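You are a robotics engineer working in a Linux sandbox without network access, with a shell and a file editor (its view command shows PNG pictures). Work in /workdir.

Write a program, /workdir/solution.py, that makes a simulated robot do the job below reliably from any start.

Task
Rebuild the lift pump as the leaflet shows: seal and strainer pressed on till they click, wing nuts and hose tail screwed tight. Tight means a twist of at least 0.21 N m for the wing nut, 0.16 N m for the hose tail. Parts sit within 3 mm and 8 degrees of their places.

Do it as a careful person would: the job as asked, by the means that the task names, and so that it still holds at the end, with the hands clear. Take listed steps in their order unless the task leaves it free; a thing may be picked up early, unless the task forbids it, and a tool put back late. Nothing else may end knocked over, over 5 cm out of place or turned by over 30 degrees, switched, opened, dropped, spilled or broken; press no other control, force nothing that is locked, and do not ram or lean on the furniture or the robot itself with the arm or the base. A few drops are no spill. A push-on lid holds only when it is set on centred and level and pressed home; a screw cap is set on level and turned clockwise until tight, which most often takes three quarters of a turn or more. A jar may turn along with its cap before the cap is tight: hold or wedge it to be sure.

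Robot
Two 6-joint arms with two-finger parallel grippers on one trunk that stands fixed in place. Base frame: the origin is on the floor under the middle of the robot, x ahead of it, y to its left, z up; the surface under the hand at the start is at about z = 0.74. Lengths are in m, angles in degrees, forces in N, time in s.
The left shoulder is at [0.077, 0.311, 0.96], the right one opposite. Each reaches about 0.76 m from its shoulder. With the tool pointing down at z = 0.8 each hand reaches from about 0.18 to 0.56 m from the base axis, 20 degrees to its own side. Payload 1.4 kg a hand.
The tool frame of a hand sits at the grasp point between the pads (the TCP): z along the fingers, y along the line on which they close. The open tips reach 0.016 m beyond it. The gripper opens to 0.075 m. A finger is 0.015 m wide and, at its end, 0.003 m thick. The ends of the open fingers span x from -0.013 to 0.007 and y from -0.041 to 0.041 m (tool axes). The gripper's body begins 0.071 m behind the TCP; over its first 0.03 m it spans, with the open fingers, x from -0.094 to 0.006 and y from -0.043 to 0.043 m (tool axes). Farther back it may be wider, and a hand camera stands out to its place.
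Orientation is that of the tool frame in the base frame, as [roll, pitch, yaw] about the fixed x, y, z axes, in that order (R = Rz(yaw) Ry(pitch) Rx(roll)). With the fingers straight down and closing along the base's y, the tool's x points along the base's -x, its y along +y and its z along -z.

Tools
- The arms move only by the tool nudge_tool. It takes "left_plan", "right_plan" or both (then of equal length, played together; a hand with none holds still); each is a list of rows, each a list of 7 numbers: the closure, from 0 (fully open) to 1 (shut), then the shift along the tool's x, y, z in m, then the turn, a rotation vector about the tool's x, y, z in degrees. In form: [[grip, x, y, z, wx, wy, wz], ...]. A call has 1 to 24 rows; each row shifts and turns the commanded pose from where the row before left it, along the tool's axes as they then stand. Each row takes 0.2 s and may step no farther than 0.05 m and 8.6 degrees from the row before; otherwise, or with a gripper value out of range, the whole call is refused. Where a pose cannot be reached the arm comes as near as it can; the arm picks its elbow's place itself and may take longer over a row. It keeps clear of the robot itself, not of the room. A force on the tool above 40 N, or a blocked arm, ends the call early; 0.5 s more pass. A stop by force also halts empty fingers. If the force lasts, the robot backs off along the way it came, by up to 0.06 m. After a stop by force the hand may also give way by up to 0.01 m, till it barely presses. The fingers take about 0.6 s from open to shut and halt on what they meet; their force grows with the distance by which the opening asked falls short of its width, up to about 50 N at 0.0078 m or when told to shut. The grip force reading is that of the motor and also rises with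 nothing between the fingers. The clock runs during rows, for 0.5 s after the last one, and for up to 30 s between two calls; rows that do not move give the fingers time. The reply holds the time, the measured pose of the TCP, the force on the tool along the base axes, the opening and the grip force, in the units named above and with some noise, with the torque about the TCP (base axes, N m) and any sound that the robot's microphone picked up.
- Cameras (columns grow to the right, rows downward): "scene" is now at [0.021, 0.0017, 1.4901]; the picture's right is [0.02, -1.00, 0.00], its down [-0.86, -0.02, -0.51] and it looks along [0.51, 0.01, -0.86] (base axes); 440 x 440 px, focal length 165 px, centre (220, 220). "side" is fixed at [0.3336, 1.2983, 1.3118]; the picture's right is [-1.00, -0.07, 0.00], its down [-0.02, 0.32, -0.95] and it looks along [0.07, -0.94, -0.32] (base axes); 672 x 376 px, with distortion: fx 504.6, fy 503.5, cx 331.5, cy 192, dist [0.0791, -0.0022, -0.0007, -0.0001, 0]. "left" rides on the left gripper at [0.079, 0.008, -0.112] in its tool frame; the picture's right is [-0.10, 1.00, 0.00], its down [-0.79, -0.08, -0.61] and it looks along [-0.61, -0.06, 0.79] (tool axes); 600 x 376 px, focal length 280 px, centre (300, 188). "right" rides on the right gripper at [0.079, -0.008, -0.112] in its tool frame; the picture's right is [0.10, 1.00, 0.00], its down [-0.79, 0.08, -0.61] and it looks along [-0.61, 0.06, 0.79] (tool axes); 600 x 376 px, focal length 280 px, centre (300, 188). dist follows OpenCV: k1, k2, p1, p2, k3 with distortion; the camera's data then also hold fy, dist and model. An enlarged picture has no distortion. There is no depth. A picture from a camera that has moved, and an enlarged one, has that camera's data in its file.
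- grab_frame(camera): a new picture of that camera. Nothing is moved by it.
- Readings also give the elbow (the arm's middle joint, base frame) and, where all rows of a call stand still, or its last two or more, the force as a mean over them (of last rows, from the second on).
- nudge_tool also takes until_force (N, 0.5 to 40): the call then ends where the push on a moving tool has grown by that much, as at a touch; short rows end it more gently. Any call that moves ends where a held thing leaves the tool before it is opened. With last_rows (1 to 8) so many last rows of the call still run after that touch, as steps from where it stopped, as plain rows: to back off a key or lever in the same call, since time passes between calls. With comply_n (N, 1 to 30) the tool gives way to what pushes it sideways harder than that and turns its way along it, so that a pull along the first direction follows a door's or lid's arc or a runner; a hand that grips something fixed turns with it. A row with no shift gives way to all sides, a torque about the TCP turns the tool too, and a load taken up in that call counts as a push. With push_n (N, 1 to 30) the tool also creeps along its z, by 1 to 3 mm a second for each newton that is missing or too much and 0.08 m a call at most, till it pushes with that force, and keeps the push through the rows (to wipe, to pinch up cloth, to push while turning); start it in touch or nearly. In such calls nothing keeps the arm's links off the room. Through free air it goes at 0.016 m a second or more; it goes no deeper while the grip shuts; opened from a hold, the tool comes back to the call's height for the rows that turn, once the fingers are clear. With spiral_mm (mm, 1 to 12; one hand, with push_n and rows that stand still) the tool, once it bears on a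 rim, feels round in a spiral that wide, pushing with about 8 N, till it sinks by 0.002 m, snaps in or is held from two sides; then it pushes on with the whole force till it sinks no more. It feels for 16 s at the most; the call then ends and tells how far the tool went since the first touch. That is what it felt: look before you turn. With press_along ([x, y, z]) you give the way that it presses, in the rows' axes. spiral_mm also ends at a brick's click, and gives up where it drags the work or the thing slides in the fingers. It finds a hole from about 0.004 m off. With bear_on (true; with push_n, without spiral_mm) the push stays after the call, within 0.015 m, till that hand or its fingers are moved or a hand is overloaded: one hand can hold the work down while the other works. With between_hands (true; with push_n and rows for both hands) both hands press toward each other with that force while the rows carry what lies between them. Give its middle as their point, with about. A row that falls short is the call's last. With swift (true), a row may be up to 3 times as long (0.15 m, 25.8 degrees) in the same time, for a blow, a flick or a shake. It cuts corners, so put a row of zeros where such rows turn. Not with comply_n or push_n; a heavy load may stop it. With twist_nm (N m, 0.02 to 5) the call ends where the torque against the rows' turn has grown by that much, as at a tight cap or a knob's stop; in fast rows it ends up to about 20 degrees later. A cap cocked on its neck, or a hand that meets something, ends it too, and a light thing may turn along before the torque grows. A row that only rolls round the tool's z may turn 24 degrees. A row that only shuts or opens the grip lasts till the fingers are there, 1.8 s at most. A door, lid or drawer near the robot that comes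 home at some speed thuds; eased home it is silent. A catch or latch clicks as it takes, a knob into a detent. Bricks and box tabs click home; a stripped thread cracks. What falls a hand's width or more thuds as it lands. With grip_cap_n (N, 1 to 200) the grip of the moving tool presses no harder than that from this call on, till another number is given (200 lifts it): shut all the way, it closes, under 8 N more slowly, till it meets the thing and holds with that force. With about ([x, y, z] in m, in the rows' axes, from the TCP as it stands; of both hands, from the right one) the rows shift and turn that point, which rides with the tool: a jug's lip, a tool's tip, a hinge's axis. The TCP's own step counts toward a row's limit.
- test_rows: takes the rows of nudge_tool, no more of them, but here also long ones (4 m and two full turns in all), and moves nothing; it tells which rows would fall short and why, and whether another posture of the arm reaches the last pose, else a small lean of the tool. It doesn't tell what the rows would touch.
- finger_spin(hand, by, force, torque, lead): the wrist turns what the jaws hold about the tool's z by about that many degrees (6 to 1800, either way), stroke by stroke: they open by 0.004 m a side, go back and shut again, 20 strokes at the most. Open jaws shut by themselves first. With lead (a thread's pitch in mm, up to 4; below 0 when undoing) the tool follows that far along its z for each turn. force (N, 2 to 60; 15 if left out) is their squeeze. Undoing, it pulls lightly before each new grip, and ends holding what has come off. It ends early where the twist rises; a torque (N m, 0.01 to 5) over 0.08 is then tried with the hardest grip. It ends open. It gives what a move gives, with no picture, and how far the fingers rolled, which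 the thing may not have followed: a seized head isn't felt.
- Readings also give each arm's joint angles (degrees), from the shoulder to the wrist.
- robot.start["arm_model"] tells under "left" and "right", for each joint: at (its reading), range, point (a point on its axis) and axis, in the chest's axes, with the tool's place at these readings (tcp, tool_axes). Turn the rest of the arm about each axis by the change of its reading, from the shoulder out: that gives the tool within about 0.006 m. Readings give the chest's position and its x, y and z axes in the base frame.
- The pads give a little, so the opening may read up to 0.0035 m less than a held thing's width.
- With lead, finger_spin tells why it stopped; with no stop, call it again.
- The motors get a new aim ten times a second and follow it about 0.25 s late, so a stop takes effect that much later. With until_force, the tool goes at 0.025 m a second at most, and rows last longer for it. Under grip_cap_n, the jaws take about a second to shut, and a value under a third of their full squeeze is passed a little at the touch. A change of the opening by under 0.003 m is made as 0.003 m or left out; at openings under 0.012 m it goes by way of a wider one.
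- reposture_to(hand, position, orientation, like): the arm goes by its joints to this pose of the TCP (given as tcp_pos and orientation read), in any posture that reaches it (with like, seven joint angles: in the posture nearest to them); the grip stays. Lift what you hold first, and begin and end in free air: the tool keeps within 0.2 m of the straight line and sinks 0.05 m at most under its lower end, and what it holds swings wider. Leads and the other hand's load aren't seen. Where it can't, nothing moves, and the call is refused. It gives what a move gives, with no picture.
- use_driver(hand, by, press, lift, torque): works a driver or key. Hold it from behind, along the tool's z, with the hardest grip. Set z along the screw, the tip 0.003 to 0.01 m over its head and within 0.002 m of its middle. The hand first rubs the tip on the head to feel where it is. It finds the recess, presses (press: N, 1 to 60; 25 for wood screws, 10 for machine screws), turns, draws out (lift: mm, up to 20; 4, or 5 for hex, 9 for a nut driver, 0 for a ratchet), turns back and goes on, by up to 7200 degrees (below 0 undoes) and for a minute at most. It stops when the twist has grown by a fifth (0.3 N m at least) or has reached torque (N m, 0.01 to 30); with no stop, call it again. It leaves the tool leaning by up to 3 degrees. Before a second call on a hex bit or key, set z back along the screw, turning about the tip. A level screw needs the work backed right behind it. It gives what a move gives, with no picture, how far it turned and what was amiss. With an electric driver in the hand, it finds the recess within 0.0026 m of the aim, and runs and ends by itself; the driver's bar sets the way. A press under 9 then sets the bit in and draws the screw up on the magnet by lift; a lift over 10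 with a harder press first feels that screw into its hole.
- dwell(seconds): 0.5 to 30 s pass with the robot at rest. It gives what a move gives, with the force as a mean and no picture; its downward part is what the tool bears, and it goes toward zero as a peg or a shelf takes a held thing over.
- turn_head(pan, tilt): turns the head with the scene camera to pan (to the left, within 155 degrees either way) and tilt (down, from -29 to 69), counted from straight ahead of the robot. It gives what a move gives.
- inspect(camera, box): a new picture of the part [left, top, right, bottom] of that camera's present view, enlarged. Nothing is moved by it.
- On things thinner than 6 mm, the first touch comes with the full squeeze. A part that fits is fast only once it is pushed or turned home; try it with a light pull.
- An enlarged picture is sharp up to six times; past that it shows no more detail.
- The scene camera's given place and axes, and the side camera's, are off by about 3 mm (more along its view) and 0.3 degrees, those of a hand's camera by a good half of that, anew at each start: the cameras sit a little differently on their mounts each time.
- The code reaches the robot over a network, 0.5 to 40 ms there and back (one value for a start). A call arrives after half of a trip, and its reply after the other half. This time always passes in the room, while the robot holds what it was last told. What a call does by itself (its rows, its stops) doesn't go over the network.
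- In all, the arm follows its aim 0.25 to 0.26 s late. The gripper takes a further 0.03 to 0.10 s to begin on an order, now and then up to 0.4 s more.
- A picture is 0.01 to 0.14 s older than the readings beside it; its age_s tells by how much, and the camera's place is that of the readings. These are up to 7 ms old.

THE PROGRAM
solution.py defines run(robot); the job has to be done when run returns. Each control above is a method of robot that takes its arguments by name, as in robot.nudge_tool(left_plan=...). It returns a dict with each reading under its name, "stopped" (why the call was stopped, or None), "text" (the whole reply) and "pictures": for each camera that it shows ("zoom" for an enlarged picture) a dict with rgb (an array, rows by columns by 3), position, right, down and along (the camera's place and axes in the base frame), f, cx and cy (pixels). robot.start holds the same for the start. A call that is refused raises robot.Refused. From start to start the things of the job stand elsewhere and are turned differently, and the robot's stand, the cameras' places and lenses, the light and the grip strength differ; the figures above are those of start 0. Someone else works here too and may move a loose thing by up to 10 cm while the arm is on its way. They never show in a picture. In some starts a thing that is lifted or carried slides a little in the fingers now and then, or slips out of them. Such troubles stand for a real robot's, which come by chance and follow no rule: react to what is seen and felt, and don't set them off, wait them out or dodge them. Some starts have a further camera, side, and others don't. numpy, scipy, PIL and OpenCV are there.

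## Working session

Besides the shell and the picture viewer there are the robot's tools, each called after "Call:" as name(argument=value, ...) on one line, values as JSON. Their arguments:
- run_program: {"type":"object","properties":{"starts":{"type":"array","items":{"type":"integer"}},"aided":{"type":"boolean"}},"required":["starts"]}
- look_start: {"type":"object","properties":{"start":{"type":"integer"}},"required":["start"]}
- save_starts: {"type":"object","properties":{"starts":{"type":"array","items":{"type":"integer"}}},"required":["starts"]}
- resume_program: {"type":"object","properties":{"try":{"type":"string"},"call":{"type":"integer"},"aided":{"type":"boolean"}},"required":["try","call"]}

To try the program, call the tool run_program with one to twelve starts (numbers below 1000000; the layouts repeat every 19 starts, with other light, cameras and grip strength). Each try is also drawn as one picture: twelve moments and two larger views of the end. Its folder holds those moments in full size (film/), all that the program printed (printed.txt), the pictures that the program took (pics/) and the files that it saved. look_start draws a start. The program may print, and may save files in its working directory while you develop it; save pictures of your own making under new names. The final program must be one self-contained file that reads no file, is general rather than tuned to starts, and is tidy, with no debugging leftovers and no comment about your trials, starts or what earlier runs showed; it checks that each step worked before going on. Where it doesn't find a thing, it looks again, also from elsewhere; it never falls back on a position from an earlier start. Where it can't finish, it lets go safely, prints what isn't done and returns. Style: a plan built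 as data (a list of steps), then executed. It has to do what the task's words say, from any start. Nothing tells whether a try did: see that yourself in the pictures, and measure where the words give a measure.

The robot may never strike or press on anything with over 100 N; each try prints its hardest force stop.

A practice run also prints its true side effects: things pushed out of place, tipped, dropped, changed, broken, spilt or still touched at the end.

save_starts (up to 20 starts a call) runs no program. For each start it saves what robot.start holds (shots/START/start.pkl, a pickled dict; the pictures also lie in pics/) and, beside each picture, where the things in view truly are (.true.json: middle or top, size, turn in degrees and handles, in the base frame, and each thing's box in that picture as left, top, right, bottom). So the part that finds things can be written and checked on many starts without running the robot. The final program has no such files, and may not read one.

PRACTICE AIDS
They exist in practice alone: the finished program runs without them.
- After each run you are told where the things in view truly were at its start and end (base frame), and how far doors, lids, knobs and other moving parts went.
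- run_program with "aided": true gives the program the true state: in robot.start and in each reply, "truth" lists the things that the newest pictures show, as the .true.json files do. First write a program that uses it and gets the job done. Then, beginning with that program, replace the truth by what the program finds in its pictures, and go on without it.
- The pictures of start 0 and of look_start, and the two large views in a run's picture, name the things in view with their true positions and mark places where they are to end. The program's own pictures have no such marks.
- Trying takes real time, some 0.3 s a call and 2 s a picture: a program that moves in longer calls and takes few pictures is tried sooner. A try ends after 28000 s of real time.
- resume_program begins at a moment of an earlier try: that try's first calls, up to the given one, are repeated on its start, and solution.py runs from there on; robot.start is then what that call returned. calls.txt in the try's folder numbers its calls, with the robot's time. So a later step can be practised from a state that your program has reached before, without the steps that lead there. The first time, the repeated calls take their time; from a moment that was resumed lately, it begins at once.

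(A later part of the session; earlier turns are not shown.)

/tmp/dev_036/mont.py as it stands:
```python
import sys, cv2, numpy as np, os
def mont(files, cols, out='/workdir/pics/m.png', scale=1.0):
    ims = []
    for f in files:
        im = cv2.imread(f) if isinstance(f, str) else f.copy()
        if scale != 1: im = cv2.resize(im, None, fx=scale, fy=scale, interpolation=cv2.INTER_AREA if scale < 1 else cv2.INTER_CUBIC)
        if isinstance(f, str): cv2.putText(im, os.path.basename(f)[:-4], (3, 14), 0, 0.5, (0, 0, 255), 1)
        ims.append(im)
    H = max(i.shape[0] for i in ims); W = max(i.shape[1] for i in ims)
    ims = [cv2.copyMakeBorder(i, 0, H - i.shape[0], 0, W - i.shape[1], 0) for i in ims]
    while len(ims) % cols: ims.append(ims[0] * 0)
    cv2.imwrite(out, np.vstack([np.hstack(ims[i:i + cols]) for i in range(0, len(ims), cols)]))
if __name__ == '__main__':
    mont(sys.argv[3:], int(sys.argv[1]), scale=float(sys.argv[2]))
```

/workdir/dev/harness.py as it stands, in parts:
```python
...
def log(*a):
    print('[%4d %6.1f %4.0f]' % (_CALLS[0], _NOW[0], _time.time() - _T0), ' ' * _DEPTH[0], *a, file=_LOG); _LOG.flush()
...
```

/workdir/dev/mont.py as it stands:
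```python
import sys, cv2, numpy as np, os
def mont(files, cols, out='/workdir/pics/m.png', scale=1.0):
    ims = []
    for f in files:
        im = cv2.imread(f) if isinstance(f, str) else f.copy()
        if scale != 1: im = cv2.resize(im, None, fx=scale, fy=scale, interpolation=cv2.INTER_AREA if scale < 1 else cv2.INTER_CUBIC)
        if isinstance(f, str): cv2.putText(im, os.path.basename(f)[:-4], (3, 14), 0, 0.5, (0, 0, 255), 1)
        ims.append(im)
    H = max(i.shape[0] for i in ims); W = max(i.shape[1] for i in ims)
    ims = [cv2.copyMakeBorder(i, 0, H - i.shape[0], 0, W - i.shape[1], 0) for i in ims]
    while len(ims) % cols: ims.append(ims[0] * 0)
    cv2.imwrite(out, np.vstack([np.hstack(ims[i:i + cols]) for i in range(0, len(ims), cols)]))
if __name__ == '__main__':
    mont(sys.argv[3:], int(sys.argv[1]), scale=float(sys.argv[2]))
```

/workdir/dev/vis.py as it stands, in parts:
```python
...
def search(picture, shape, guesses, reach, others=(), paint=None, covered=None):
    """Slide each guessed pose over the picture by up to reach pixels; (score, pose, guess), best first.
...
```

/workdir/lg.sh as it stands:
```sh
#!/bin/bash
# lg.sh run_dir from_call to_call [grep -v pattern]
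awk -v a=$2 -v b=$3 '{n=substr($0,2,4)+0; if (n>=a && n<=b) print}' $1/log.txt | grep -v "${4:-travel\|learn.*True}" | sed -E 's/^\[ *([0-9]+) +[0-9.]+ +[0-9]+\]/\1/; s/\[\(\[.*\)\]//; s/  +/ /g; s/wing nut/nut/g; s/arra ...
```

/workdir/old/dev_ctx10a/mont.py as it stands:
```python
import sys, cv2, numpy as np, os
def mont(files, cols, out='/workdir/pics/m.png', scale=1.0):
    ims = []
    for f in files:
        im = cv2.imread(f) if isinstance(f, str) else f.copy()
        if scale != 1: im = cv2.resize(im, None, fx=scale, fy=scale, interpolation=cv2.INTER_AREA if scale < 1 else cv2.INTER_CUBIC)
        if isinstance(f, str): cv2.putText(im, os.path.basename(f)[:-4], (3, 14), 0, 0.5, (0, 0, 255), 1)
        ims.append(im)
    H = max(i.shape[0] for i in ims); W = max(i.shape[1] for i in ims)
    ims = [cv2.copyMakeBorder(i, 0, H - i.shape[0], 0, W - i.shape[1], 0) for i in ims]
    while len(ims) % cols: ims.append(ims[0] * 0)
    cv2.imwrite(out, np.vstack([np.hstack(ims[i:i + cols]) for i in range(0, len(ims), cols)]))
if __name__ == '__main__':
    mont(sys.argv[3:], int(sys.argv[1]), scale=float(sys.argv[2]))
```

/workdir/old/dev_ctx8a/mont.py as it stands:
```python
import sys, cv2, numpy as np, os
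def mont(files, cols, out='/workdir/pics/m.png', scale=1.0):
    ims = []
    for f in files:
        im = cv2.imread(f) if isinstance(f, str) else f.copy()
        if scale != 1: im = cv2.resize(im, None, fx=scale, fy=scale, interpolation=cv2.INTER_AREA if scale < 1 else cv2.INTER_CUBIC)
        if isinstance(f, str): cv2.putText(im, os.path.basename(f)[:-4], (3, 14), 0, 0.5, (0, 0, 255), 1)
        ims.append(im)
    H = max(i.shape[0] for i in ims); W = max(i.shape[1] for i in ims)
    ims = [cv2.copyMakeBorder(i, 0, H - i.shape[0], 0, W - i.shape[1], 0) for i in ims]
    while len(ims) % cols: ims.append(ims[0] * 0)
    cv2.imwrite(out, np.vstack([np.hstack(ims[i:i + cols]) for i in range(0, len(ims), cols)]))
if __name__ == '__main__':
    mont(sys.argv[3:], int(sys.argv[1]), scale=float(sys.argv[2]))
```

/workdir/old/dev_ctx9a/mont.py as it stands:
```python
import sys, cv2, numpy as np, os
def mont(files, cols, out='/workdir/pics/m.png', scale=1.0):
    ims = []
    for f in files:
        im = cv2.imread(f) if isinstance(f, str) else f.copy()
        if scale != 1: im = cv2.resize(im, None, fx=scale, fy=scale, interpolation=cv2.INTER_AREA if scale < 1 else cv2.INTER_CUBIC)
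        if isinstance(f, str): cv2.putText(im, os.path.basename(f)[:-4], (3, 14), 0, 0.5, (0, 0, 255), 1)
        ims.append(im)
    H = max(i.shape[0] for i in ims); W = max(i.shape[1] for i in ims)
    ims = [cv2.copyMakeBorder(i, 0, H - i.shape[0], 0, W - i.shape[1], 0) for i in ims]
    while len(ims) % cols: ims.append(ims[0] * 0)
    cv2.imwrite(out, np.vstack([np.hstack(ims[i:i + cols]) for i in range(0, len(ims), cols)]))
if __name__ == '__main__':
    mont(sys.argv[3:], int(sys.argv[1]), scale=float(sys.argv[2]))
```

Call:
run_program(starts=[55,56,48,58,59,62], aided=true)

```text
start 55: the program ran to its end; ended at 208 s after 169 calls; force stops 0; side effects: none; picture: runs/043_start55/film.png
truly, at the start (base frame, m): pump impeller middle [0.32, 0.2, 0.769], turned -90.0 degrees; pump gasket middle [0.43, 0.184, 0.764], turned -90.0 degrees; pump cover middle [0.221, -0.244, 0.757], turned -147.0 degrees; valve poppet middle [0.441, 0.258, 0.773], turned -173.0 degrees; shaft seal middle [0.32, 0.135, 0.765], turned -90.0 degrees; wing nut middle [0.255, 0.07, 0.747], turned 94.0 degrees; wing nut middle [0.444, -0.066, 0.761], turned -30.0 degrees; wing nut middle [0.364, -0.297, 0.747], turned 0.0 degrees; inlet strainer middle [0.37, -0.099, 0.765], turned 98.0 degrees; hose tail middle [0.359, 0.355, 0.752], turned -100.0 degrees; pump motor middle [0.395, 0.03, 0.797], turned -90.0 degrees; lift pump kit board middle [0.395, 0.02, 0.753], turned -90.0 degrees; orange t-shirt middle [0.534, -0.422, 0.777], its own corners (two of the hem, then the upper outer ends) [[0.462, -0.421, 0.741], [0.533, -0.408, 0.742], [0.586, -0.511, 0.741], [0.485, -0.348, 0.742]], the middle of its top edge [0.623, -0.433, 0.745], 18% lying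 open; lift pump leaflet middle [0.671, -0.027, 0.873], turned -80.0 degrees
truly, at the end (base frame, m): pump impeller middle [0.395, 0.02, 0.826], turned -93.0 degrees; pump gasket middle [0.47, -0.027, 0.763], turned -132.0 degrees; pump cover middle [0.404, 0.025, 0.834], turned 30.0 degrees; valve poppet middle [0.441, 0.258, 0.773], turned -173.0 degrees; shaft seal middle [0.395, 0.02, 0.814], turned -94.0 degrees; wing nut middle [0.255, 0.07, 0.747], turned 94.0 degrees; wing nut middle [0.442, -0.065, 0.761], turned -30.0 degrees; wing nut middle [0.364, -0.297, 0.747], turned 0.0 degrees; inlet strainer middle [0.37, -0.099, 0.765], turned 98.0 degrees; hose tail middle [0.359, 0.355, 0.752], turned -100.0 degrees; pump motor middle [0.395, 0.03, 0.797], turned -90.0 degrees; lift pump kit board middle [0.395, 0.02, 0.753], turned -90.0 degrees; lift pump leaflet middle [0.671, -0.027, 0.873], turned -80.0 degrees

start 56: the program ran to its end; ended at 184 s after 149 calls; force stops 0; side effects: pump cover is still touched; picture: runs/043_start56/film.png
truly, at the start (base frame, m): pump impeller middle [0.32, 0.15, 0.769], turned -90.0 degrees; pump gasket middle [0.43, 0.134, 0.764], turned -90.0 degrees; pump cover middle [0.414, -0.236, 0.766], turned -16.0 degrees; valve poppet middle [0.516, 0.253, 0.773], turned 147.0 degrees; shaft seal middle [0.32, 0.085, 0.765], turned -90.0 degrees; wing nut middle [0.242, -0.194, 0.747], turned 171.0 degrees; wing nut middle [0.297, 0.01, 0.761], turned 27.0 degrees; wing nut middle [0.248, -0.129, 0.747], turned -167.0 degrees; inlet strainer middle [0.308, -0.353, 0.751], turned 41.0 degrees; hose tail middle [0.331, 0.244, 0.772], turned -14.0 degrees; pump motor middle [0.395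, -0.02, 0.797], turned -90.0 degrees; lift pump kit board middle [0.395, -0.03, 0.753], turned -90.0 degrees; orange t-shirt middle [0.534, -0.472, 0.777], its own corners (two of the hem, then the upper outer ends) [[0.462, -0.471, 0.741], [0.533, -0.458, 0.742], [0.586, -0.561, 0.741], [0.485, -0.398, 0.742]], the middle of its top edge [0.623, -0.483, 0.745], 18% lying open; lift pump leaflet middle [0.662, -0.093, 0.873], turned -91.0 degrees
truly, at the end (base frame, m): pump impeller middle [0.395, -0.03, 0.826], turned -92.0 degrees; pump gasket middle [0.405, -0.04, 0.834], turned -89.0 degrees; pump cover middle [0.405, -0.027, 0.87], turned 30.0 degrees; valve poppet middle [0.516, 0.253, 0.773], turned 147.0 degrees; shaft seal middle [0.395, -0.03, 0.814], turned -123.0 degrees; wing nut middle [0.242, -0.194, 0.747], turned 171.0 degrees; wing nut middle [0.299, 0.011, 0.761], turned 27.0 degrees; wing nut middle [0.248, -0.129, 0.747], turned -167.0 degrees; inlet strainer middle [0.308, -0.353, 0.751], turned 41.0 degrees; hose tail middle [0.331, 0.244, 0.772], turned -14.0 degrees; pump motor middle [0.395, -0.02, 0.797], turned -90.0 degrees; lift pump kit board middle [0.395, -0.03, 0.753], turned -90.0 degrees; lift pump leaflet middle [0.662, -0.093, 0.873], turned -91.0 degrees
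Trouble: the impeller is not home
Trouble: there is no place to set the cover down
Trouble: there is no place to set the cover down
Trouble: there is no place to set the cover down

start 48: the program ran to its end; ended at 197 s after 155 calls; force stops 0; side effects: pump cover is still touched; picture: runs/043_start48/film.png
truly, at the start (base frame, m): pump impeller middle [0.37, 0.15, 0.769], turned -90.0 degrees; pump gasket middle [0.48, 0.134, 0.764], turned -90.0 degrees; pump cover middle [0.314, -0.025, 0.766], turned -176.0 degrees; valve poppet middle [0.457, 0.323, 0.759], turned -57.0 degrees; shaft seal middle [0.37, 0.085, 0.765], turned -90.0 degrees; wing nut middle [0.335, -0.214, 0.761], turned -13.0 degrees; wing nut middle [0.294, -0.12, 0.747], turned 86.0 degrees; wing nut middle [0.303, -0.259, 0.747], turned -19.0 degrees; inlet strainer middle [0.407, -0.342, 0.751], turned 22.0 degrees; hose tail middle [0.373, 0.307, 0.758], turned 123.0 degrees; pump motor middle [0.445, -0.02, 0.797], turned -90.0 degrees; lift pump kit board middle [0.445, -0.03, 0.753], turned -90.0 degrees
truly, at the end (base frame, m): pump impeller middle [0.445, -0.03, 0.826], turned -93.0 degrees; pump gasket middle [0.458, -0.042, 0.826], turned -94.0 degrees; pump cover middle [0.433, -0.024, 0.872], turned 150.0 degrees; valve poppet middle [0.457, 0.323, 0.759], turned -57.0 degrees; shaft seal middle [0.445, -0.03, 0.814], turned -107.0 degrees; wing nut middle [0.332, -0.214, 0.761], turned -14.0 degrees; wing nut middle [0.294, -0.12, 0.747], turned 86.0 degrees; wing nut middle [0.303, -0.259, 0.747], turned -19.0 degrees; inlet strainer middle [0.407, -0.342, 0.751], turned 22.0 degrees; hose tail middle [0.373, 0.307, 0.758], turned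 123.0 degrees; pump motor middle [0.445, -0.02, 0.797], turned -90.0 degrees; lift pump kit board middle [0.445, -0.03, 0.753], turned -90.0 degrees; lift pump leaflet middle [0.734, -0.054, 0.873], turned -84.0 degrees
Trouble: the gasket is not home
Trouble: there is no place to set the cover down
Trouble: there is no place to set the cover down
Trouble: there is no place to set the cover down

start 58: the program ran to its end; ended at 190 s after 158 calls; force stops 0; side effects: pump cover is still touched; picture: runs/043_start58/film.png
truly, at the start (base frame, m): pump impeller middle [0.42, 0.25, 0.769], turned -90.0 degrees; pump gasket middle [0.53, 0.234, 0.764], turned -90.0 degrees; pump cover middle [0.593, -0.157, 0.766], turned -9.0 degrees; valve poppet middle [0.61, 0.358, 0.773], turned 148.0 degrees; shaft seal middle [0.42, 0.185, 0.765], turned -90.0 degrees; wing nut middle [0.493, -0.103, 0.761], turned -164.0 degrees; wing nut middle [0.323, 0.01, 0.747], turned -26.0 degrees; wing nut middle [0.402, -0.111, 0.761], turned -21.0 degrees; inlet strainer middle [0.344, -0.129, 0.751], turned -68.0 degrees; hose tail middle [0.568, 0.312, 0.772], turned 95.0 degrees; pump motor middle [0.495, 0.08, 0.797], turned -90.0 degrees; lift pump kit board middle [0.495, 0.07, 0.753], turned -90.0 degrees
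truly, at the end (base frame, m): pump impeller middle [0.495, 0.07, 0.826], turned -92.0 degrees; pump gasket middle [0.455, 0.087, 0.791], turned -148.0 degrees; pump cover middle [0.501, 0.071, 0.903], turned 30.0 degrees; valve poppet middle [0.61, 0.358, 0.773], turned 148.0 degrees; shaft seal middle [0.495, 0.07, 0.814], turned -95.0 degrees; wing nut middle [0.495, -0.102, 0.761], turned -164.0 degrees; wing nut middle [0.323, 0.01, 0.747], turned -26.0 degrees; wing nut middle [0.405, -0.112, 0.761], turned -21.0 degrees; inlet strainer middle [0.344, -0.129, 0.751], turned -68.0 degrees; hose tail middle [0.568, 0.312, 0.772], turned 95.0 degrees; pump motor middle [0.495, 0.08, 0.797], turned -90.0 degrees; lift pump kit board middle [0.495, 0.07, 0.753], turned -90.0 degrees; lift pump leaflet middle [0.77, 0.052, 0.873], turned -87.0 degrees
Trouble: the gasket is not home
Trouble: there is no place to set the cover down
Trouble: there is no place to set the cover down
Trouble: there is no place to set the cover down

start 59: the program ran to its end; ended at 194 s after 160 calls; force stops 0; side effects: pump cover is still touched; picture: runs/043_start59/film.png
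truly, at the start (base frame, m): pump impeller middle [0.42, 0.15, 0.769], turned -90.0 degrees; pump gasket middle [0.53, 0.134, 0.764], turned -90.0 degrees; pump cover middle [0.367, -0.227, 0.766], turned 114.0 degrees; valve poppet middle [0.519, 0.246, 0.773], turned -74.0 degrees; shaft seal middle [0.42, 0.085, 0.765], turned -90.0 degrees; wing nut middle [0.325, 0.088, 0.747], turned -122.0 degrees; wing nut middle [0.442, -0.339, 0.747], turned 68.0 degrees; wing nut middle [0.32, -0.054, 0.747], turned 82.0 degrees; inlet strainer middle [0.46, -0.215, 0.765], turned 76.0 degrees; hose tail middle [0.421, 0.287, 0.758], turned -1.0 degrees; pump motor middle [0.495, -0.02, 0.797], turned -90.0 degrees; lift pump kit board middle [0.495, -0.03, 0.753], turned -90.0 degrees; orange t-shirt middle [0.634, -0.472, 0.777], its own corners (two of the hem, then the upper outer ends) [[0.562, -0.471, 0.741], [0.633, -0.458, 0.742], [0.686, -0.561, 0.741], [0.585, -0.398, 0.742]], the middle of its top edge [0.723, -0.483, 0.745], 18% lying open
truly, at the end (base frame, m): pump impeller middle [0.495, -0.03, 0.826], turned -93.0 degrees; pump gasket middle [0.556, -0.071, 0.762], turned -149.0 degrees; pump cover middle [0.486, -0.026, 0.873], turned 150.0 degrees; valve poppet middle [0.519, 0.246, 0.773], turned -74.0 degrees; shaft seal middle [0.495, -0.03, 0.814], turned -105.0 degrees; wing nut middle [0.325, 0.088, 0.747], turned -122.0 degrees; wing nut middle [0.442, -0.339, 0.747], turned 68.0 degrees; wing nut middle [0.32, -0.054, 0.747], turned 82.0 degrees; inlet strainer middle [0.46, -0.215, 0.765], turned 76.0 degrees; hose tail middle [0.421, 0.287, 0.758], turned -1.0 degrees; pump motor middle [0.495, -0.02, 0.797], turned -90.0 degrees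; lift pump kit board middle [0.495, -0.03, 0.753], turned -90.0 degrees; lift pump leaflet middle [0.766, -0.064, 0.873], turned -81.0 degrees
Trouble: the gasket is not home
Trouble: there is no place to set the cover down
Trouble: there is no place to set the cover down
Trouble: there is no place to set the cover down

start 62: the program ran to its end; ended at 981 s after 639 calls; force stops 0; side effects: none; picture: runs/043_start62/film.png
truly, at the start (base frame, m): pump impeller middle [0.32, 0.2, 0.769], turned -90.0 degrees; pump gasket middle [0.43, 0.184, 0.764], turned -90.0 degrees; pump cover middle [0.332, -0.224, 0.766], turned -43.0 degrees; valve poppet middle [0.244, 0.236, 0.759], turned -81.0 degrees; shaft seal middle [0.32, 0.135, 0.765], turned -90.0 degrees; wing nut middle [0.242, -0.118, 0.747], turned -136.0 degrees; wing nut middle [0.5, -0.057, 0.761], turned 166.0 degrees; wing nut middle [0.28, -0.071, 0.761], turned -131.0 degrees; inlet strainer middle [0.489, 0.061, 0.765], turned -13.0 degrees; hose tail middle [0.512, 0.251, 0.772], turned 131.0 degrees; pump motor middle [0.395, 0.03, 0.797], turned -90.0 degrees; lift pump kit board middle [0.395, 0.02, 0.753], turned -90.0 degrees; lift pump leaflet middle [0.662, -0.006, 0.873], turned -94.0 degrees; orange t-shirt middle [0.534, -0.422, 0.777], its own corners (two of the hem, then the upper outer ends) [[0.462, -0.421, 0.741], [0.533, -0.408, 0.742], [0.586, -0.511, 0.741], [0.485, -0.348, 0.742]], the middle of its top edge [0.623, -0.433, 0.745], 18% lying open
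truly, at the end (base frame, m): pump impeller middle [0.395, 0.02, 0.826], turned -91.0 degrees; pump gasket middle [0.395, 0.008, 0.822], turned -91.0 degrees; pump cover middle [0.404, 0.025, 0.836], turned 30.0 degrees; valve poppet middle [0.244, 0.236, 0.759], turned -81.0 degrees; shaft seal middle [0.395, 0.02, 0.814], turned -96.0 degrees; wing nut middle [0.345, -0.075, 0.763], turned 167.0 degrees; wing nut middle [0.395, -0.024, 0.846], turned 18.0 degrees; wing nut middle [0.386, 0.087, 0.763], turned -172.0 degrees; inlet strainer middle [0.489, 0.061, 0.765], turned -13.0 degrees; hose tail middle [0.512, 0.251, 0.772], turned 131.0 degrees; orange t-shirt middle [0.534, -0.422, 0.777], its own corners (two of the hem, then the upper outer ends) [[0.462, -0.421, 0.741], [0.533, -0.408, 0.742], [0.586, -0.511, 0.741], [0.485, -0.348, 0.742]], the middle of its top edge [0.623, -0.433, 0.745], 18% lying open; pump motor middle [0.395, 0.03, 0.797], turned -90.0 degrees; lift pump kit board middle [0.395, 0.02, 0.753], turned -90.0 degrees
Trouble: the gasket is not home
Trouble: stopped in row 8 (right hand): the held thing left the tool; the commanded pose is now the measured one
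Trouble: the cover is not home
Trouble: the wing nut sits oddly in the hand
```

```bash
cd /workdir && for s in 55 56 48 58 59; do echo == $s; grep "DROPPED\|on seat\|CHECK" runs/043_start$s/log.txt | sed -E 's/  +/ /g' | tail -n +3 | cut -c1-130; done; echo == 62;  W=200 ./lg.sh runs/043_start62 120 640 "learn.*True\|travel\|  try\|settle\|choose\|TAKE\|grip\|SURVEY\|runners\|^.\{20,28\} .* mid .* yaw -*[0-9]*$" | cut -c1-170
```

```text
== 55
[ 112 143.4 276] on seat impeller True 0.48 [-0.29 0.18 0.12 -0.5 -0.27 -0.8 ] 6] yaw -46 tilt 10 side -1 [([395.0, 20.0, 826.0], 
[ 132 166.6 308] DROPPED [21.56 -1.51 0. ] [([470.0, -27.0, 763.0], -132.0, 170)]
[ 149 191.7 339] CHECK
[ 151 191.7 340] on seat impeller True 0.52 [ 0.17 -0.22 1.59 -1.86 -0.88 1.18] ] yaw 150 tilt -10 side -0 [([395.0, 20.0, 826.0],
[ 153 191.7 342] on seat gasket True 0.30 [-0.02 -0.03 -2.77 0.05 -0.97 0.33] ] yaw 150 tilt -10 side -0 [] o029_seat
[ 169 207.6 369] on seat cover True 0.58 [-0.66 -0.31 -1.31 -0.05 -0.01 0.13] ] yaw 150 tilt -10 side -0 [([404.0, 25.0, 834.0], 3
== 56
[ 109 137.6 293] on seat impeller True 0.44 [-0.21 0.29 0.23 -0.56 -0.36 0.43] 2] yaw -45 tilt 10 side -0 [([395.0, -30.0, 826.0],
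[ 128 159.2 325] DROPPED [10.79 1.01 0. ] [([405.0, -40.0, 834.0], -89.0, 11)]
[ 144 180.3 355] CHECK
[ 146 180.3 357] on seat impeller False 0.26 [-0.28 -2.39 0.57 -8.14 -3.6 -1.99] 6.2] yaw 45 tilt 9 side -0 [([395.0, -30.0, 826.0
== 48
[ 113 146.4 287] on seat impeller True 0.52 [-0.04 -0.04 -0.2 0.15 -0.57 -1.03] . ] yaw 44 tilt 31 side -1 [([445.0, -30.0, 826.0]
[ 132 170.3 319] DROPPED [15.5 -0.4 0. ] [([458.0, -42.0, 826.0], -94.0, 19)]
[ 148 193.3 347] CHECK
[ 150 193.3 349] on seat impeller True 0.36 [ 0.04 -0.17 -0.08 0.07 -0.59 -0.64] .4] yaw 30 tilt 20 side -1 [([445.0, -30.0, 826.0
[ 152 193.3 351] on seat gasket False 0.45 [ 0. -0.1 -3.58 0.08 0.04 0.22] .4] yaw 30 tilt 20 side -1 [([458.0, -42.0, 826.0], -94
== 58
[ 115 143.8 302] on seat impeller True 0.50 [-0.25 0.19 -0.03 0.28 0.51 -0.09] 3] yaw -21 tilt 18 side -0 [([495.0, 70.0, 826.0], 
[ 135 165.5 331] DROPPED [-23.22 6.89 0. ] [([455.0, 87.0, 791.0], -148.0, 86)]
[ 150 186.0 360] CHECK
[ 152 186.0 361] on seat impeller True 0.36 [-0.21 -0.09 -0.12 -0.18 1.07 -0.94] 0.6] yaw 51 tilt 29 side 0 [([495.0, 70.0, 826.0]
[ 154 186.0 363] on seat gasket False 0.43 [ 0.06 -0.04 -4.08 0.55 -0.23 0.35] 0.6] yaw 51 tilt 29 side 0 [] o029_seat
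== 59
[ 118 149.1 309] on seat impeller True 0.44 [-0.37 -0.06 0.09 -0.23 -0.07 -0.87] 9] yaw -24 tilt 30 side -1 [([495.0, -30.0, 826.0
[ 138 170.7 338] DROPPED [20.22 -8.03 0. ] [([556.0, -71.0, 762.0], -149.0, 173)]
[ 153 190.7 363] CHECK
[ 155 190.7 364] on seat impeller True 0.46 [-0.37 0.14 0.68 -0.13 -0.04 -0.7 ] 9.4] yaw 36 tilt 20 side 0 [([495.0, -30.0, 826.0]
[ 157 190.7 366] on seat gasket False 0.47 [-0.07 -0.02 -3.58 0.23 0.02 0.28] 9.2] yaw 36 tilt 20 side 0 [] o033_seat
== 62
122 sight True gasket mid [437.4 194.7 763.6] tilt 0 yaw 0 moved [ 0.19 0.21 -0.53 -0.08 0.07 -0.02] ['0.72/0.71/0.78'] o020
125 sight True gasket mid [437.5 194.1 763.8] tilt 0 yaw 0 moved [ 0.14 -0.55 0.17 -0.12 -0.11 -0. ] ['0.58/0.67/0.61'] o021
128 held True gasket 0.56 [-0.75 -0.55 -0.17 -0.1 -0.44 0.63] open 13.0 world gasket mid [436.6 194.2 803.2] tilt 0 yaw -121 o022
133 DROPPED [ 21.94 -13.46 0. ] 
133 PHASE 2
133 STEP 3 cover again 0
133 LOCATE cover
138 sight True cover mid [ 331.2 -216.8 765.9] tilt 0 yaw 47 moved [ 0.03 0.28 0.02 0.06 -0.1 0.02] ['0.54/0.81/0.87', '0.54/0.82/0.87'] o023
141 sight True cover mid [ 331.5 -216.8 766.3] tilt 0 yaw 47 moved [ 0.35 -0.02 0.33 -0.03 -0.14 0.05] ['0.54/0.71/0.80'] o024
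144 sight True cover mid [ 332. -217.3 766.5] tilt 0 yaw 47 moved [ 0.45 -0.46 0.21 0.01 -0.01 -0.03] ['0.50/0.47/0.59'] o025
148 held True cover 0.54 [-1.39 0.17 0.31 -0.19 -0.31 0.17] open 26.2 world cover mid [ 330.1 -217.7 804.6] tilt 0 yaw -73 o026
148 PUT ON
149 CHECK
151 on seat impeller True 0.47 [-0.03 -0.13 0.75 0.57 0.42 0.35] .9] yaw 75 tilt 20 side -0 o027
153 on seat gasket False 0.43 [ 0.04 -0.09 -3.49 0.16 -0.23 0.02] .9] yaw 75 tilt 20 side -0 [] o028
153 !! check_under Trouble the gasket is not home 
153 RECOVER
154 SET DOWN
162 STEP 2 gasket again 0
166 on seat gasket False 0.48 [ 0. 0.09 -3.62 0.06 0.08 0.09] 4] yaw -40 tilt 20 side -0 [] o029
166 LOCATE gasket
179 sight True gasket mid [486.2 -15. 758.7] tilt 5 yaw 74 moved [ 1.15 -0.15 -1.65 -0.89 -0.36 -0.1 ] ['0.37/0.64/0.48', '0.35/0.58/0.45'] o031
182 sight True gasket mid [486.3 -14.6 758.4] tilt 5 yaw 74 moved [ 0.11 0.44 -0.23 -0.02 0.29 -0.4 ] ['0.37/0.59/0.40'] o032
185 sight True gasket mid [486.5 -15.1 758.5] tilt 5 yaw 80 moved [ 0.24 -0.47 0.1 0.78 0.43 5.45] ['0.50/0.57/0.48'] o033
189 held True gasket 0.49 [-1.54 1.59 1.36 -1.6 -0.31 -1.53] open 13.2 world gasket mid [482.2 -14.2 797.3] tilt 6 yaw -44 o034
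189 PUT ON
192 held True gasket 0.49 [-0.12 -0.14 0.38 0.36 0.05 0.01] open 13.0 world gasket mid [400.9 16.9 861.1] tilt 0 yaw -0 o035
195 held True gasket 0.42 [ 0.03 -0.1 0.51 0.6 0.18 0.01] open 13.0 world gasket mid [401. 18.8 850. ] tilt 1 yaw 0 o036
198 feel_in True [-0.94 0.27 -4.11] calls 1 F [1.9, 1.3, 0.7]
203 on seat gasket True 0.52 [-0.05 -0.09 0.18 0.1 -0. -0.68] 1.2] yaw 88 tilt 20 side 0 o037
203 PHASE 3
203 LOCATE cover
208 sight True cover mid [ 400.7 -200.8 766.5] tilt 3 yaw 58 moved [-0.85 0.53 0.69 -0.62 -1.28 0.04] ['0.51/0.84/0.84', '0.47/0.85/0.81'] o038
211 sight True cover mid [ 401.1 -200.9 767.8] tilt 3 yaw 58 moved [ 0.63 -0.17 1.24 -0.46 -0.7 -0.01] ['0.54/0.77/0.81'] o039
214 sight True cover mid [ 400.8 -201. 767.7] tilt 3 yaw 58 moved [-0.39 -0.17 -0.05 -0.16 0.16 -0.08] ['0.53/0.54/0.63'] o040
218 held True cover 0.53 [-1.7 0.06 0.21 -0.04 -0.05 -0.01] open 26.9 world cover mid [ 398.5 -202.4 806.5] tilt 3 yaw -62 o041
223 DROPPED [10.16 3.5 0. ] 
223 STEP 4 nut again 0
223 LOCATE nut
228 sight True nut mid [509.8 -58.1 760.6] tilt 92 yaw 165 moved [-1.65 -0.22 -0.23 0.36 1.82 -8.4 ] ['0.44/0.59/0.58', '0.44/0.59/0.58'] o042
231 sight True nut mid [509.2 -58.4 761.1] tilt 93 yaw 165 moved [-0.44 -0.3 0.62 -0.56 0.29 0.65] ['0.28/0.65/0.53'] o043
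234 sight True nut mid [509.8 -57.6 760.7] tilt 93 yaw 165 moved [ 0.55 0.75 -0.31 -0.66 -0.66 0.13] ['0.35/0.63/0.56'] o044
239 held False nut 0.26 [0. 0. 0. 0. 0. 0.] open 28.1 world nut mid [511.5 -59.3 797.5] tilt 93 yaw -15 o045
239 SET DOWN
240 <nudge_tool {}> stopped in row 8 (right hand): the held thing left the tool; the commanded pose is now the measured one
240 !! run Stopped stopped in row 8 (right hand): the held thing left the tool; the commanded pose is now the measured one 
240 RECOVER
244 STEP 4 nut again 1
244 LOCATE nut
249 sight True nut mid [ 249.2 -118.6 747.4] tilt 88 yaw -134 moved [ 0.28 0.4 0.1 -1.97 3.84 1.58] ['0.37/0.81/0.70', '0.41/0.81/0.74'] o046
252 sight True nut mid [ 249.6 -118.9 747.1] tilt 90 yaw -135 moved [ 0.3 -0.48 -0.05 -0.59 -1.24 -1.03] ['0.28/0.71/0.60'] o047
256 sight True nut mid [ 249.6 -118.9 747.4] tilt 90 yaw -137 moved [-0.33 -0.18 0.31 1.14 -1.29 -2.03] ['0.32/0.76/0.67'] o048
259 sight True nut mid [ 249.7 -119.4 746.9] tilt 90 yaw -136 moved [ 0.28 -0.37 -0.5 1.89 -1.69 1.02] ['0.51/0.70/0.78'] o049
264 held True nut 0.42 [ 1.71 0.01 -0.77 -18.39 0.29 -0.3 ] open 28.6 world nut mid [ 250.7 -121.5 785.4] tilt 89 yaw -137 o050
264 SET DOWN
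272 LOCATE nut
277 sight True nut mid [377. 173.3 761.1] tilt 89 yaw -103 moved [ 1.96 -1.67 -0.01 1.57 0.25 0.1 ] ['0.41/0.71/0.70', '0.41/0.71/0.69'] o051
280 sight True nut mid [377.3 172.7 760.6] tilt 90 yaw -102 moved [ 0.36 -0.51 -0.32 0.85 -0.91 0.42] ['0.43/0.54/0.57'] o052
283 sight True nut mid [377.6 171.8 760.9] tilt 90 yaw -102 moved [ 0.3 -0.84 0.28 -0.33 -0.08 0.58] ['0.37/0.41/0.42'] o053
287 held True nut 0.33 [ 2.11 0.64 0.52 0.26 0.98 -4.5 ] open 28.6 world nut mid [378.6 169.2 801.3] tilt 90 yaw -99 o054
287 SET DOWN
294 LOCATE nut
299 sight True nut mid [378.3 151.8 763.4] tilt 0 yaw -57 moved [ 3.36 1.74 -0.06 -0.08 -0.22 -0.74] ['0.32/0.59/0.45', '0.28/0.58/0.41'] o055
302 sight True nut mid [378.6 152.5 763.4] tilt 0 yaw -59 moved [ 0.2 0.8 -0.05 0.05 0.14 -1.6 ] ['0.37/0.32/0.39'] o056
305 sight True nut mid [379.1 152.3 763.8] tilt 1 yaw -57 moved [ 0.68 -0.24 0.45 0.17 -0.65 2.05] ['0.44/0.24/0.40'] o057
309 held True nut 0.40 [-1.74 -0.12 0.78 -0.22 -0.67 -1.32] open 28.6 world nut mid [378.9 152.2 803.2] tilt 0 yaw -58 o058
309 PUT ON
310 CHECK
312 on seat cover False 0.16 [ 2.11 0.28 -2.73 0.93 -11.7 -1.74] 8.4] yaw 42 tilt 19 side 0 [] o059
312 !! check_under Trouble the cover is not home 
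312 RECOVER
313 SET DOWN
321 STEP 3 cover again 0
325 on seat cover False 0.14 [ 2.11 1.83 16.2 1.68 12.31 1.6 ] 7] yaw -39 tilt 20 side -0 [] o060
325 LOCATE cover
338 sight False cover mid [465.7 23.3 766.3] tilt 5 yaw 4 moved [0. 0. 0. 0. 0. 0.] ['0.16/0.51/0.31', '0.06/0.00/-0.20'] o062
402 PERCHES [('0.64', 'cover mid [408.2 29.1 842.3] tilt 13 yaw 9'), ('0.47', 'cover mid [408.2 29.1 842.2] tilt 13 yaw 107'), ('0.47', 'cover mid [408.2 29.2 842.4] tilt
406 sight True cover mid [406.9 30.3 845.1] tilt 13 yaw 9 moved [-1.4 1.23 2.81 0.12 0.6 -0.22] ['0.46/0.10/0.24', '0.13/0.32/0.14'] o064
409 sight True cover mid [408. 29.5 844.9] tilt 14 yaw 9 moved [ 1.07 -0.83 -0.18 0.06 0.2 0.1 ] ['0.39/0.09/0.17'] o065
412 sight True cover mid [407.4 29.4 843.9] tilt 14 yaw 9 moved [-0.58 -0.06 -1. 0.18 -0.07 0.05] ['0.42/0.06/0.19'] o066
416 held True cover 0.54 [ 0.91 0.02 2.75 -0.76 -1.29 -0.74] open 26.9 world cover mid [410.7 26.5 883.2] tilt 13 yaw -110 o067
416 PUT ON
417 CHECK
419 on seat impeller True 0.32 [-0.5 -0.43 -0.74 0.21 -0.27 0.27] 1] yaw -31 tilt 19 side -0 o068
421 on seat gasket True 0.51 [-0.27 -0.08 0.46 -0.05 -0.21 -0.7 ] 5] yaw -31 tilt 19 side -0 o069
423 held True cover 0.52 [-0.07 -0.02 0.11 0.1 0.02 -0. ] open 26.9 world cover mid [402.8 18. 873.2] tilt 0 yaw -120 o070
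426 held True cover 0.52 [ 0.07 0. -0.06 0.05 0.02 -0.01] open 26.9 world cover mid [403.4 17.7 864.4] tilt 0 yaw -120 o071
429 feel_in True [ 0.53 -0.38 -2.68] calls 1 F [-0.3, 0.7, 0.6]
434 on seat cover True 0.59 [-0.42 -0.01 0.25 -0.14 -0.2 -0.04] 4] yaw -31 tilt 18 side -0 o072
434 STEP 4 nut again 0
434 LOCATE nut
439 sight True nut mid [392.9 -94.6 760.3] tilt 116 yaw -103 moved [ 0.31 0.38 -0.03 2.6 -0.18 1.16] ['0.32/0.73/0.60', '0.31/0.72/0.59'] o073
443 sight True nut mid [393.2 -94.1 760.8] tilt 117 yaw -101 moved [ 0.34 0.79 0.53 -1.27 0.05 1.6 ] ['0.44/0.58/0.74'] o074
446 sight False nut mid [393.2 -94.1 760.8] tilt 117 yaw -101 moved [0. 0. 0. 0. 0. 0.] ['0.07/0.14/0.02'] o075
451 held True nut 0.49 [ 0.21 0.67 -0.7 -1.49 1.37 -3.18] open 28.8 world nut mid [392.6 -98.8 799.6] tilt 115 yaw -98 o076
451 SET DOWN
459 LOCATE nut
464 sight True nut mid [382.3 178.5 763.4] tilt 0 yaw 140 moved [ 7.24 3.42 -0.11 -0.3 -0.68 -178.18] ['0.24/0.59/0.37', '0.26/0.58/0.38'] o077
467 sight True nut mid [383.1 177.6 763.1] tilt 1 yaw 139 moved [ 0.68 -0.89 -0.28 -0.08 0.75 -0.26] ['0.34/0.53/0.44'] o078
470 sight True nut mid [385.7 175.3 761.7] tilt 1 yaw 140 moved [ 2.7 -2.41 -1.39 -0.49 -0.55 0.23] ['0.33/0.46/0.40'] o079
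474 held True nut 0.32 [ 1.78 -0.17 1.34 -0.09 -0.75 1.2 ] open 12.7 world nut mid [385.2 175.5 804. ] tilt 1 yaw -41 o080
474 PUT ON
475 CHECK
477 on seat cover True 0.61 [-0.45 0.1 0.41 0.4 -0.63 -0.07] .5] yaw 47 tilt 19 side -0 o081
479 held False nut 0.23 [0. 0. 0. 0. 0. 0.] open 12.7 world nut mid [403.4 -24.8 868.5] tilt 0 yaw 46 o082
479 !! put_on Trouble the nut sits oddly in the hand 
479 RECOVER
480 SET DOWN
489 STEP 4 nut again 1
492 on seat nut False 0.14 [ 0.35 -0.54 -1.41 1.3 -1.17 50.88] 0. ] yaw 38 tilt 20 side 0 [] o083
492 LOCATE nut
496 sight True nut mid [326. 99.2 763.6] tilt 0 yaw 137 moved [ 0.99 -0.74 0.1 -0.05 0.27 -178.49] ['0.46/0.30/0.42', '0.46/0.32/0.43'] o084
499 sight True nut mid [326. 99.2 763.3] tilt 1 yaw 137 moved [-0.1 -0.08 -0.29 -0.38 0.48 0.15] ['0.36/0.35/0.39'] o085
502 sight True nut mid [326.8 98.9 763.2] tilt 0 yaw 138 moved [ 0.91 -0.29 -0.15 0.45 -0.21 0.15] ['0.41/0.30/0.41'] o086
506 held True nut 0.40 [-0.61 0.09 -0.69 0.68 -0.57 0.7 ] open 28.6 world nut mid [326.2 98.9 801. ] tilt 1 yaw -43 o087
506 PUT ON
507 CHECK
509 on seat cover True 0.44 [-0.34 -0.32 0.94 0.37 0.6 -0.26] .2] yaw 149 tilt 10 side 1 o088
511 held True nut 0.36 [ 0.09 -0.01 -0.13 -0.52 -0.03 -0.76] open 28.6 world nut mid [401.3 -24.8 866.5] tilt 1 yaw 59 o089
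514 held True nut 0.36 [ 0.07 0.05 -0.07 -0.13 0.16 0.47] open 28.6 world nut mid [403. -24.9 857.5] tilt 1 yaw 58 o090
519 feel_in True [-1.02 1.73 -0.65] calls 2 F [1.8, 2.1, 2.7]
520 thread z 836.4 F [-4.3, -2.9, 1.2]
521 thread z 837.5 F [-3.3, -2.9, -9.0]
522 thread z 837.4 F [2.8, 2.5, -1.5]
522 started True p [405.3 -26.5 857.7] yaw 148 tilt 10 side -0 -> p [400.5 -22.8 857.6] yaw -71 tilt 10 side -0 z 83.4
526 on seat nut True 0.40 [-0.09 -0.04 9.44 0.64 0.14 18.22] 4] yaw -71 tilt 10 side -1 o091
526 nut started 6
526 RECOVER
529 PHASE 4
529 LOCATE nut
534 sight True nut mid [288.7 -70. 760.6] tilt 91 yaw -131 moved [-2.65 -1.59 -2.95 -4.65 27.74 -9.46] ['0.35/0.67/0.52', '0.47/0.69/0.68'] o092
537 sight True nut mid [288.6 -70.3 760.1] tilt 94 yaw -132 moved [-0.11 -0.34 -0.03 -0.34 -3.5 0.13] ['0.29/0.64/0.53'] o093
540 sight True nut mid [288.4 -70.1 760. ] tilt 93 yaw -132 moved [-0.15 0.24 -0.28 -0.46 1.82 0.16] ['0.36/0.59/0.55'] o094
545 held True nut 0.40 [-2.94 0.39 -0.16 3.72 -3.22 0.7 ] open 28.3 world nut mid [289.6 -68.5 801.7] tilt 90 yaw 48 o095
545 SET DOWN
553 LOCATE nut
558 sight True nut mid [ 411.6 -122. 760. ] tilt 119 yaw 100 moved [ 3.38 1.53 10.56 141.35 45.8 86.74] ['0.13/0.47/0.27', '0.36/0.50/0.48'] o096
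561 sight True nut mid [ 412.3 -121.8 760.2] tilt 118 yaw 100 moved [ 0.65 0.2 0.08 0.05 -1.07 0.07] ['0.27/0.48/0.41'] o097
564 sight True nut mid [ 412. -121.8 760.1] tilt 118 yaw 100 moved [-0.34 0.1 -0.15 -0.73 -0.3 -0.07] ['0.37/0.42/0.45'] o098
569 held True nut 0.36 [ 0.45 0.14 -0.15 -0.9 0.05 -0.03] open 28.8 world nut mid [ 413.7 -120.6 798.8] tilt 118 yaw -80 o099
569 SET DOWN
576 LOCATE nut
581 sight True nut mid [ 378.9 -226. 759.9] tilt 120 yaw 14 moved [ 4.22 -2.26 3.64 41.11 -167.38 -46.21] ['0.20/0.57/0.36', '0.42/0.62/0.62'] o100
584 sight False nut mid [ 378.9 -226. 759.9] tilt 120 yaw 14 moved [0. 0. 0. 0. 0. 0.] ['0.30/0.14/0.19'] o101
585 sight True nut mid [ 379.3 -226.9 760. ] tilt 118 yaw 13 moved [ 0.45 -0.73 -0.17 -1.69 -1.52 -1.48] ['0.33/0.16/0.22', '0.33/0.16/0.20'] o102
588 sight True nut mid [ 378.3 -227. 760.1] tilt 118 yaw 14 moved [-0.93 0.01 0. -0.73 1.33 0.67] ['0.29/0.66/0.55'] o103
591 sight True nut mid [ 378.7 -226.2 760. ] tilt 120 yaw 12 moved [ 0.32 0.54 0.32 3.45 -3.32 -1.42] ['0.35/0.72/0.62'] o104
596 held True nut 0.31 [-1.75 -1.13 0.01 8.02 -0.92 -2.44] open 28.8 world nut mid [ 383.2 -225.6 799.8] tilt 118 yaw -159 o105
596 SET DOWN
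605 LOCATE nut
610 sight True nut mid [ 394.6 -129.5 763.4] tilt 0 yaw 132 moved [ -5.43 -4.54 -0.08 -0.63 -0.12 -174.52] ['0.20/0.50/0.32', '0.24/0.50/0.35'] o106
613 sight True nut mid [ 394.4 -129.4 763.3] tilt 0 yaw 132 moved [-0.18 0.2 -0.08 0.22 -0.29 -0.15] ['0.38/0.32/0.39'] o107
616 sight True nut mid [ 394.6 -129.2 763.6] tilt 1 yaw 131 moved [ 0.3 0.24 0.24 0.31 -0.65 -0.58] ['0.38/0.24/0.34'] o108
620 held True nut 0.37 [-0.87 -0. 0.26 1.4 -0.72 2.49] open 28.6 world nut mid [ 394.7 -130.1 803.6] tilt 0 yaw -51 o109
625 DROPPED [-17.14 -9.91 4. ] 
630 PERCHES [('0.34', 'nut mid [401.6 57.4 825.1] tilt 119 yaw -88'), ('0.30', 'nut mid [397.9 19.8 835.5] tilt 63 yaw 75'), ('0.31', 'nut mid [401.2 55.9 823.2] tilt 111
630 
633 PERCHES [('0.33', 'nut mid [403.7 52.3 815.9] tilt 88 yaw 90'), ('0.31', 'nut mid [397.9 21.1 835.5] tilt 71 yaw 55'), ('0.30', 'nut mid [397.3 21. 834.3] tilt 89 yaw
633 
636 PERCHES [('0.35', 'nut mid [381.9 -15.8 825.4] tilt 120 yaw -111'), ('0.31', 'nut mid [403. 15.6 835.4] tilt 82 yaw 167')] o112
636 
636 RECOVER
639 END
```

```bash
cd /workdir && python3 dev/mont.py 4 0.52 runs/043_start62/o04[45]*.jpg runs/043_start62/o08[02]*.jpg runs/043_start62/o09[456]*.jpg runs/043_start62/o110*.jpg; cat > t74.py <<'E'
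import re,glob,numpy as np,collections
S=collections.defaultdict(list)
for d in sorted(glob.glob('runs/0[34]*_start*')):
    try: L=open(d+'/log.txt').read().split('\n')
    except: continue
    for i,l in enumerate(L):
        m=re.search(r'on seat (.*?) True ([\d.]+) \[([^\]]*)\]',l)
        if m and i+1<len(L) and ('STEP' in L[i+1] or 'RECOVER' in L[i+1]): S[m[1]].append([float(m[2]),float(m[3].split()[2])])
        m=re.search(r'held (True|False) (.*?) ([\d.]+) \[',l)
        if m: S['held '+m[2]].append([float(m[3]),0])
for k,v in S.items():
    v=np.array(v); print(k,len(v),'share',np.percentile(v[:,0],[0,2,10,50]).round(2),'z',np.percentile(v[:,1],[0,5,50,95,100]).round(1) if 'held' not in k else '')
E
python3 t74.py;  W=200 ./lg.sh runs/043_start62 534 606 "learn.*True\|  try\|settle\|sight\|TAKE\|LOCATE" | cut -c1-150
```

```text
held seal 90 share [0.37 0.38 0.39 0.46] z 
seal 30 share [0.41 0.43 0.51 0.55] z [0.2 0.2 0.4 0.7 0.9]
held impeller 90 share [0.35 0.35 0.37 0.43] z 
impeller 15 share [0.44 0.44 0.45 0.48] z [-0.3 -0.1  0.2  0.5  0.5]
held gasket 54 share [0.42 0.49 0.52 0.63] z 
gasket 15 share [0.61 0.61 0.63 0.67] z [-0.4 -0.4  0.   0.4  0.6]
held cover 58 share [0.37 0.43 0.5  0.56] z 
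cover 16 share [0.5  0.51 0.55 0.62] z [0.  0.1 0.4 1.1 1.4]
held wing nut 244 share [0.1  0.17 0.33 0.43] z 
wing nut 36 share [0.31 0.34 0.37 0.42] z [-0.4 -0.1  0.8  1.2  1.9]
held strainer 80 share [0.34 0.35 0.39 0.42] z 
strainer 8 share [0.34 0.34 0.36 0.4 ] z [-0.4 -0.4  0.4  1.1  1.2]
held poppet 25 share [0.3  0.43 0.6  0.68] z 
poppet 8 share [0.49 0.5  0.54 0.57] z [-0.4 -0.3  0.   0.5  0.5]
held hose tail 27 share [0.27 0.29 0.35 0.41] z 
hose tail 7 share [0.31 0.31 0.32 0.36] z [0.  0.  0.1 0.6 0.6]
534 choose ('right', 'p [288. -68.9 769.6] yaw 139 tilt -1 side 2', 'w 29/45', ([-2, 0, 9]), 'detour', '', 'c33 0.6s')
535 travel right p [288. -68.9 814.6] yaw 139 tilt -1 side 2
537 choose ('right', 'p [284.9 -67.1 771.1] yaw 139 tilt 6 side -0', 'w 29/45', ([ 3, 0, 11]), 'detour', '', 'c40 0.6s')
543 grip right 0.0 -> 28.6
545 held True nut 0.40 [-2.94 0.39 -0.16 3.72 -3.22 0.7 ] open 28.3 world nut mid [289.6 -68.5 801.7] tilt 90 yaw 48 o095
545 SET DOWN
545 travel right p [ 393.9 -126.6 798.8] yaw 13 tilt 55 side 0
553 set down nut mid [ 400. -125. 763.5] tilt 0 yaw -64
554 travel right p [ 406. -121. 856.7] yaw 27 tilt -0 side 0
558 choose ('right', 'p [ 417. -121.1 771.5] yaw 10 tilt 1 side 0', 'w 29/45', ([ 3, 0, 13]), 'detour', '', 'c34 0.2s')
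559 travel right p [ 417. -121.1 816.5] yaw 10 tilt 1 side 0
561 choose ('right', 'p [ 417.5 -120.9 771.8] yaw 10 tilt 2 side 0', 'w 29/45', ([ 3, 0, 13]), 'detour', '', 'c34 0.3s')
567 grip right 0.0 -> 28.8
569 held True nut 0.36 [ 0.45 0.14 -0.15 -0.9 0.05 -0.03] open 28.8 world nut mid [ 413.7 -120.6 798.8] tilt 118 yaw -80 o099
569 SET DOWN
569 travel right p [ 374.7 -224.7 798.9] yaw -77 tilt 30 side -0
576 set down nut mid [ 375. -225. 761.] tilt 90 yaw -166
577 travel right p [ 382.7 -220.9 854.4] yaw 14 tilt -0 side 0
581 choose ('right', 'p [ 380.6 -231.5 771.3] yaw -76 tilt -0 side -1', 'w 29/45', ([ 3, 0, 13]), 'detour', '', 'c35 0.3s')
582 travel right p [ 380.6 -231.5 816.3] yaw -76 tilt -0 side -1
585 choose ('right', 'p [ 381.1 -234.8 770.2] yaw -77 tilt -38 side -0', 'w 29/45', ([-3. , 0. , 12.5]), 'detour', '', 'c34 0.3s')
586 travel right p [ 381.1 -234.8 815.2] yaw -77 tilt -38 side -0
588 choose ('right', 'p [ 380.5 -234.7 770.4] yaw -76 tilt -38 side -2', 'w 29/45', ([-3. , 0. , 12.5]), 'detour', '', 'c34 0.3s')
594 grip right 0.0 -> 28.8
596 held True nut 0.31 [-1.75 -1.13 0.01 8.02 -0.92 -2.44] open 28.8 world nut mid [ 383.2 -225.6 799.8] tilt 118 yaw -159 o105
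596 SET DOWN
596 travel right p [ 391.2 -132.5 796.6] yaw 43 tilt 55 side -0
605 set down nut mid [ 400. -125. 763.5] tilt 0 yaw -53
606 travel right p [ 406.1 -121. 856.7] yaw 27 tilt -0 side 0
```

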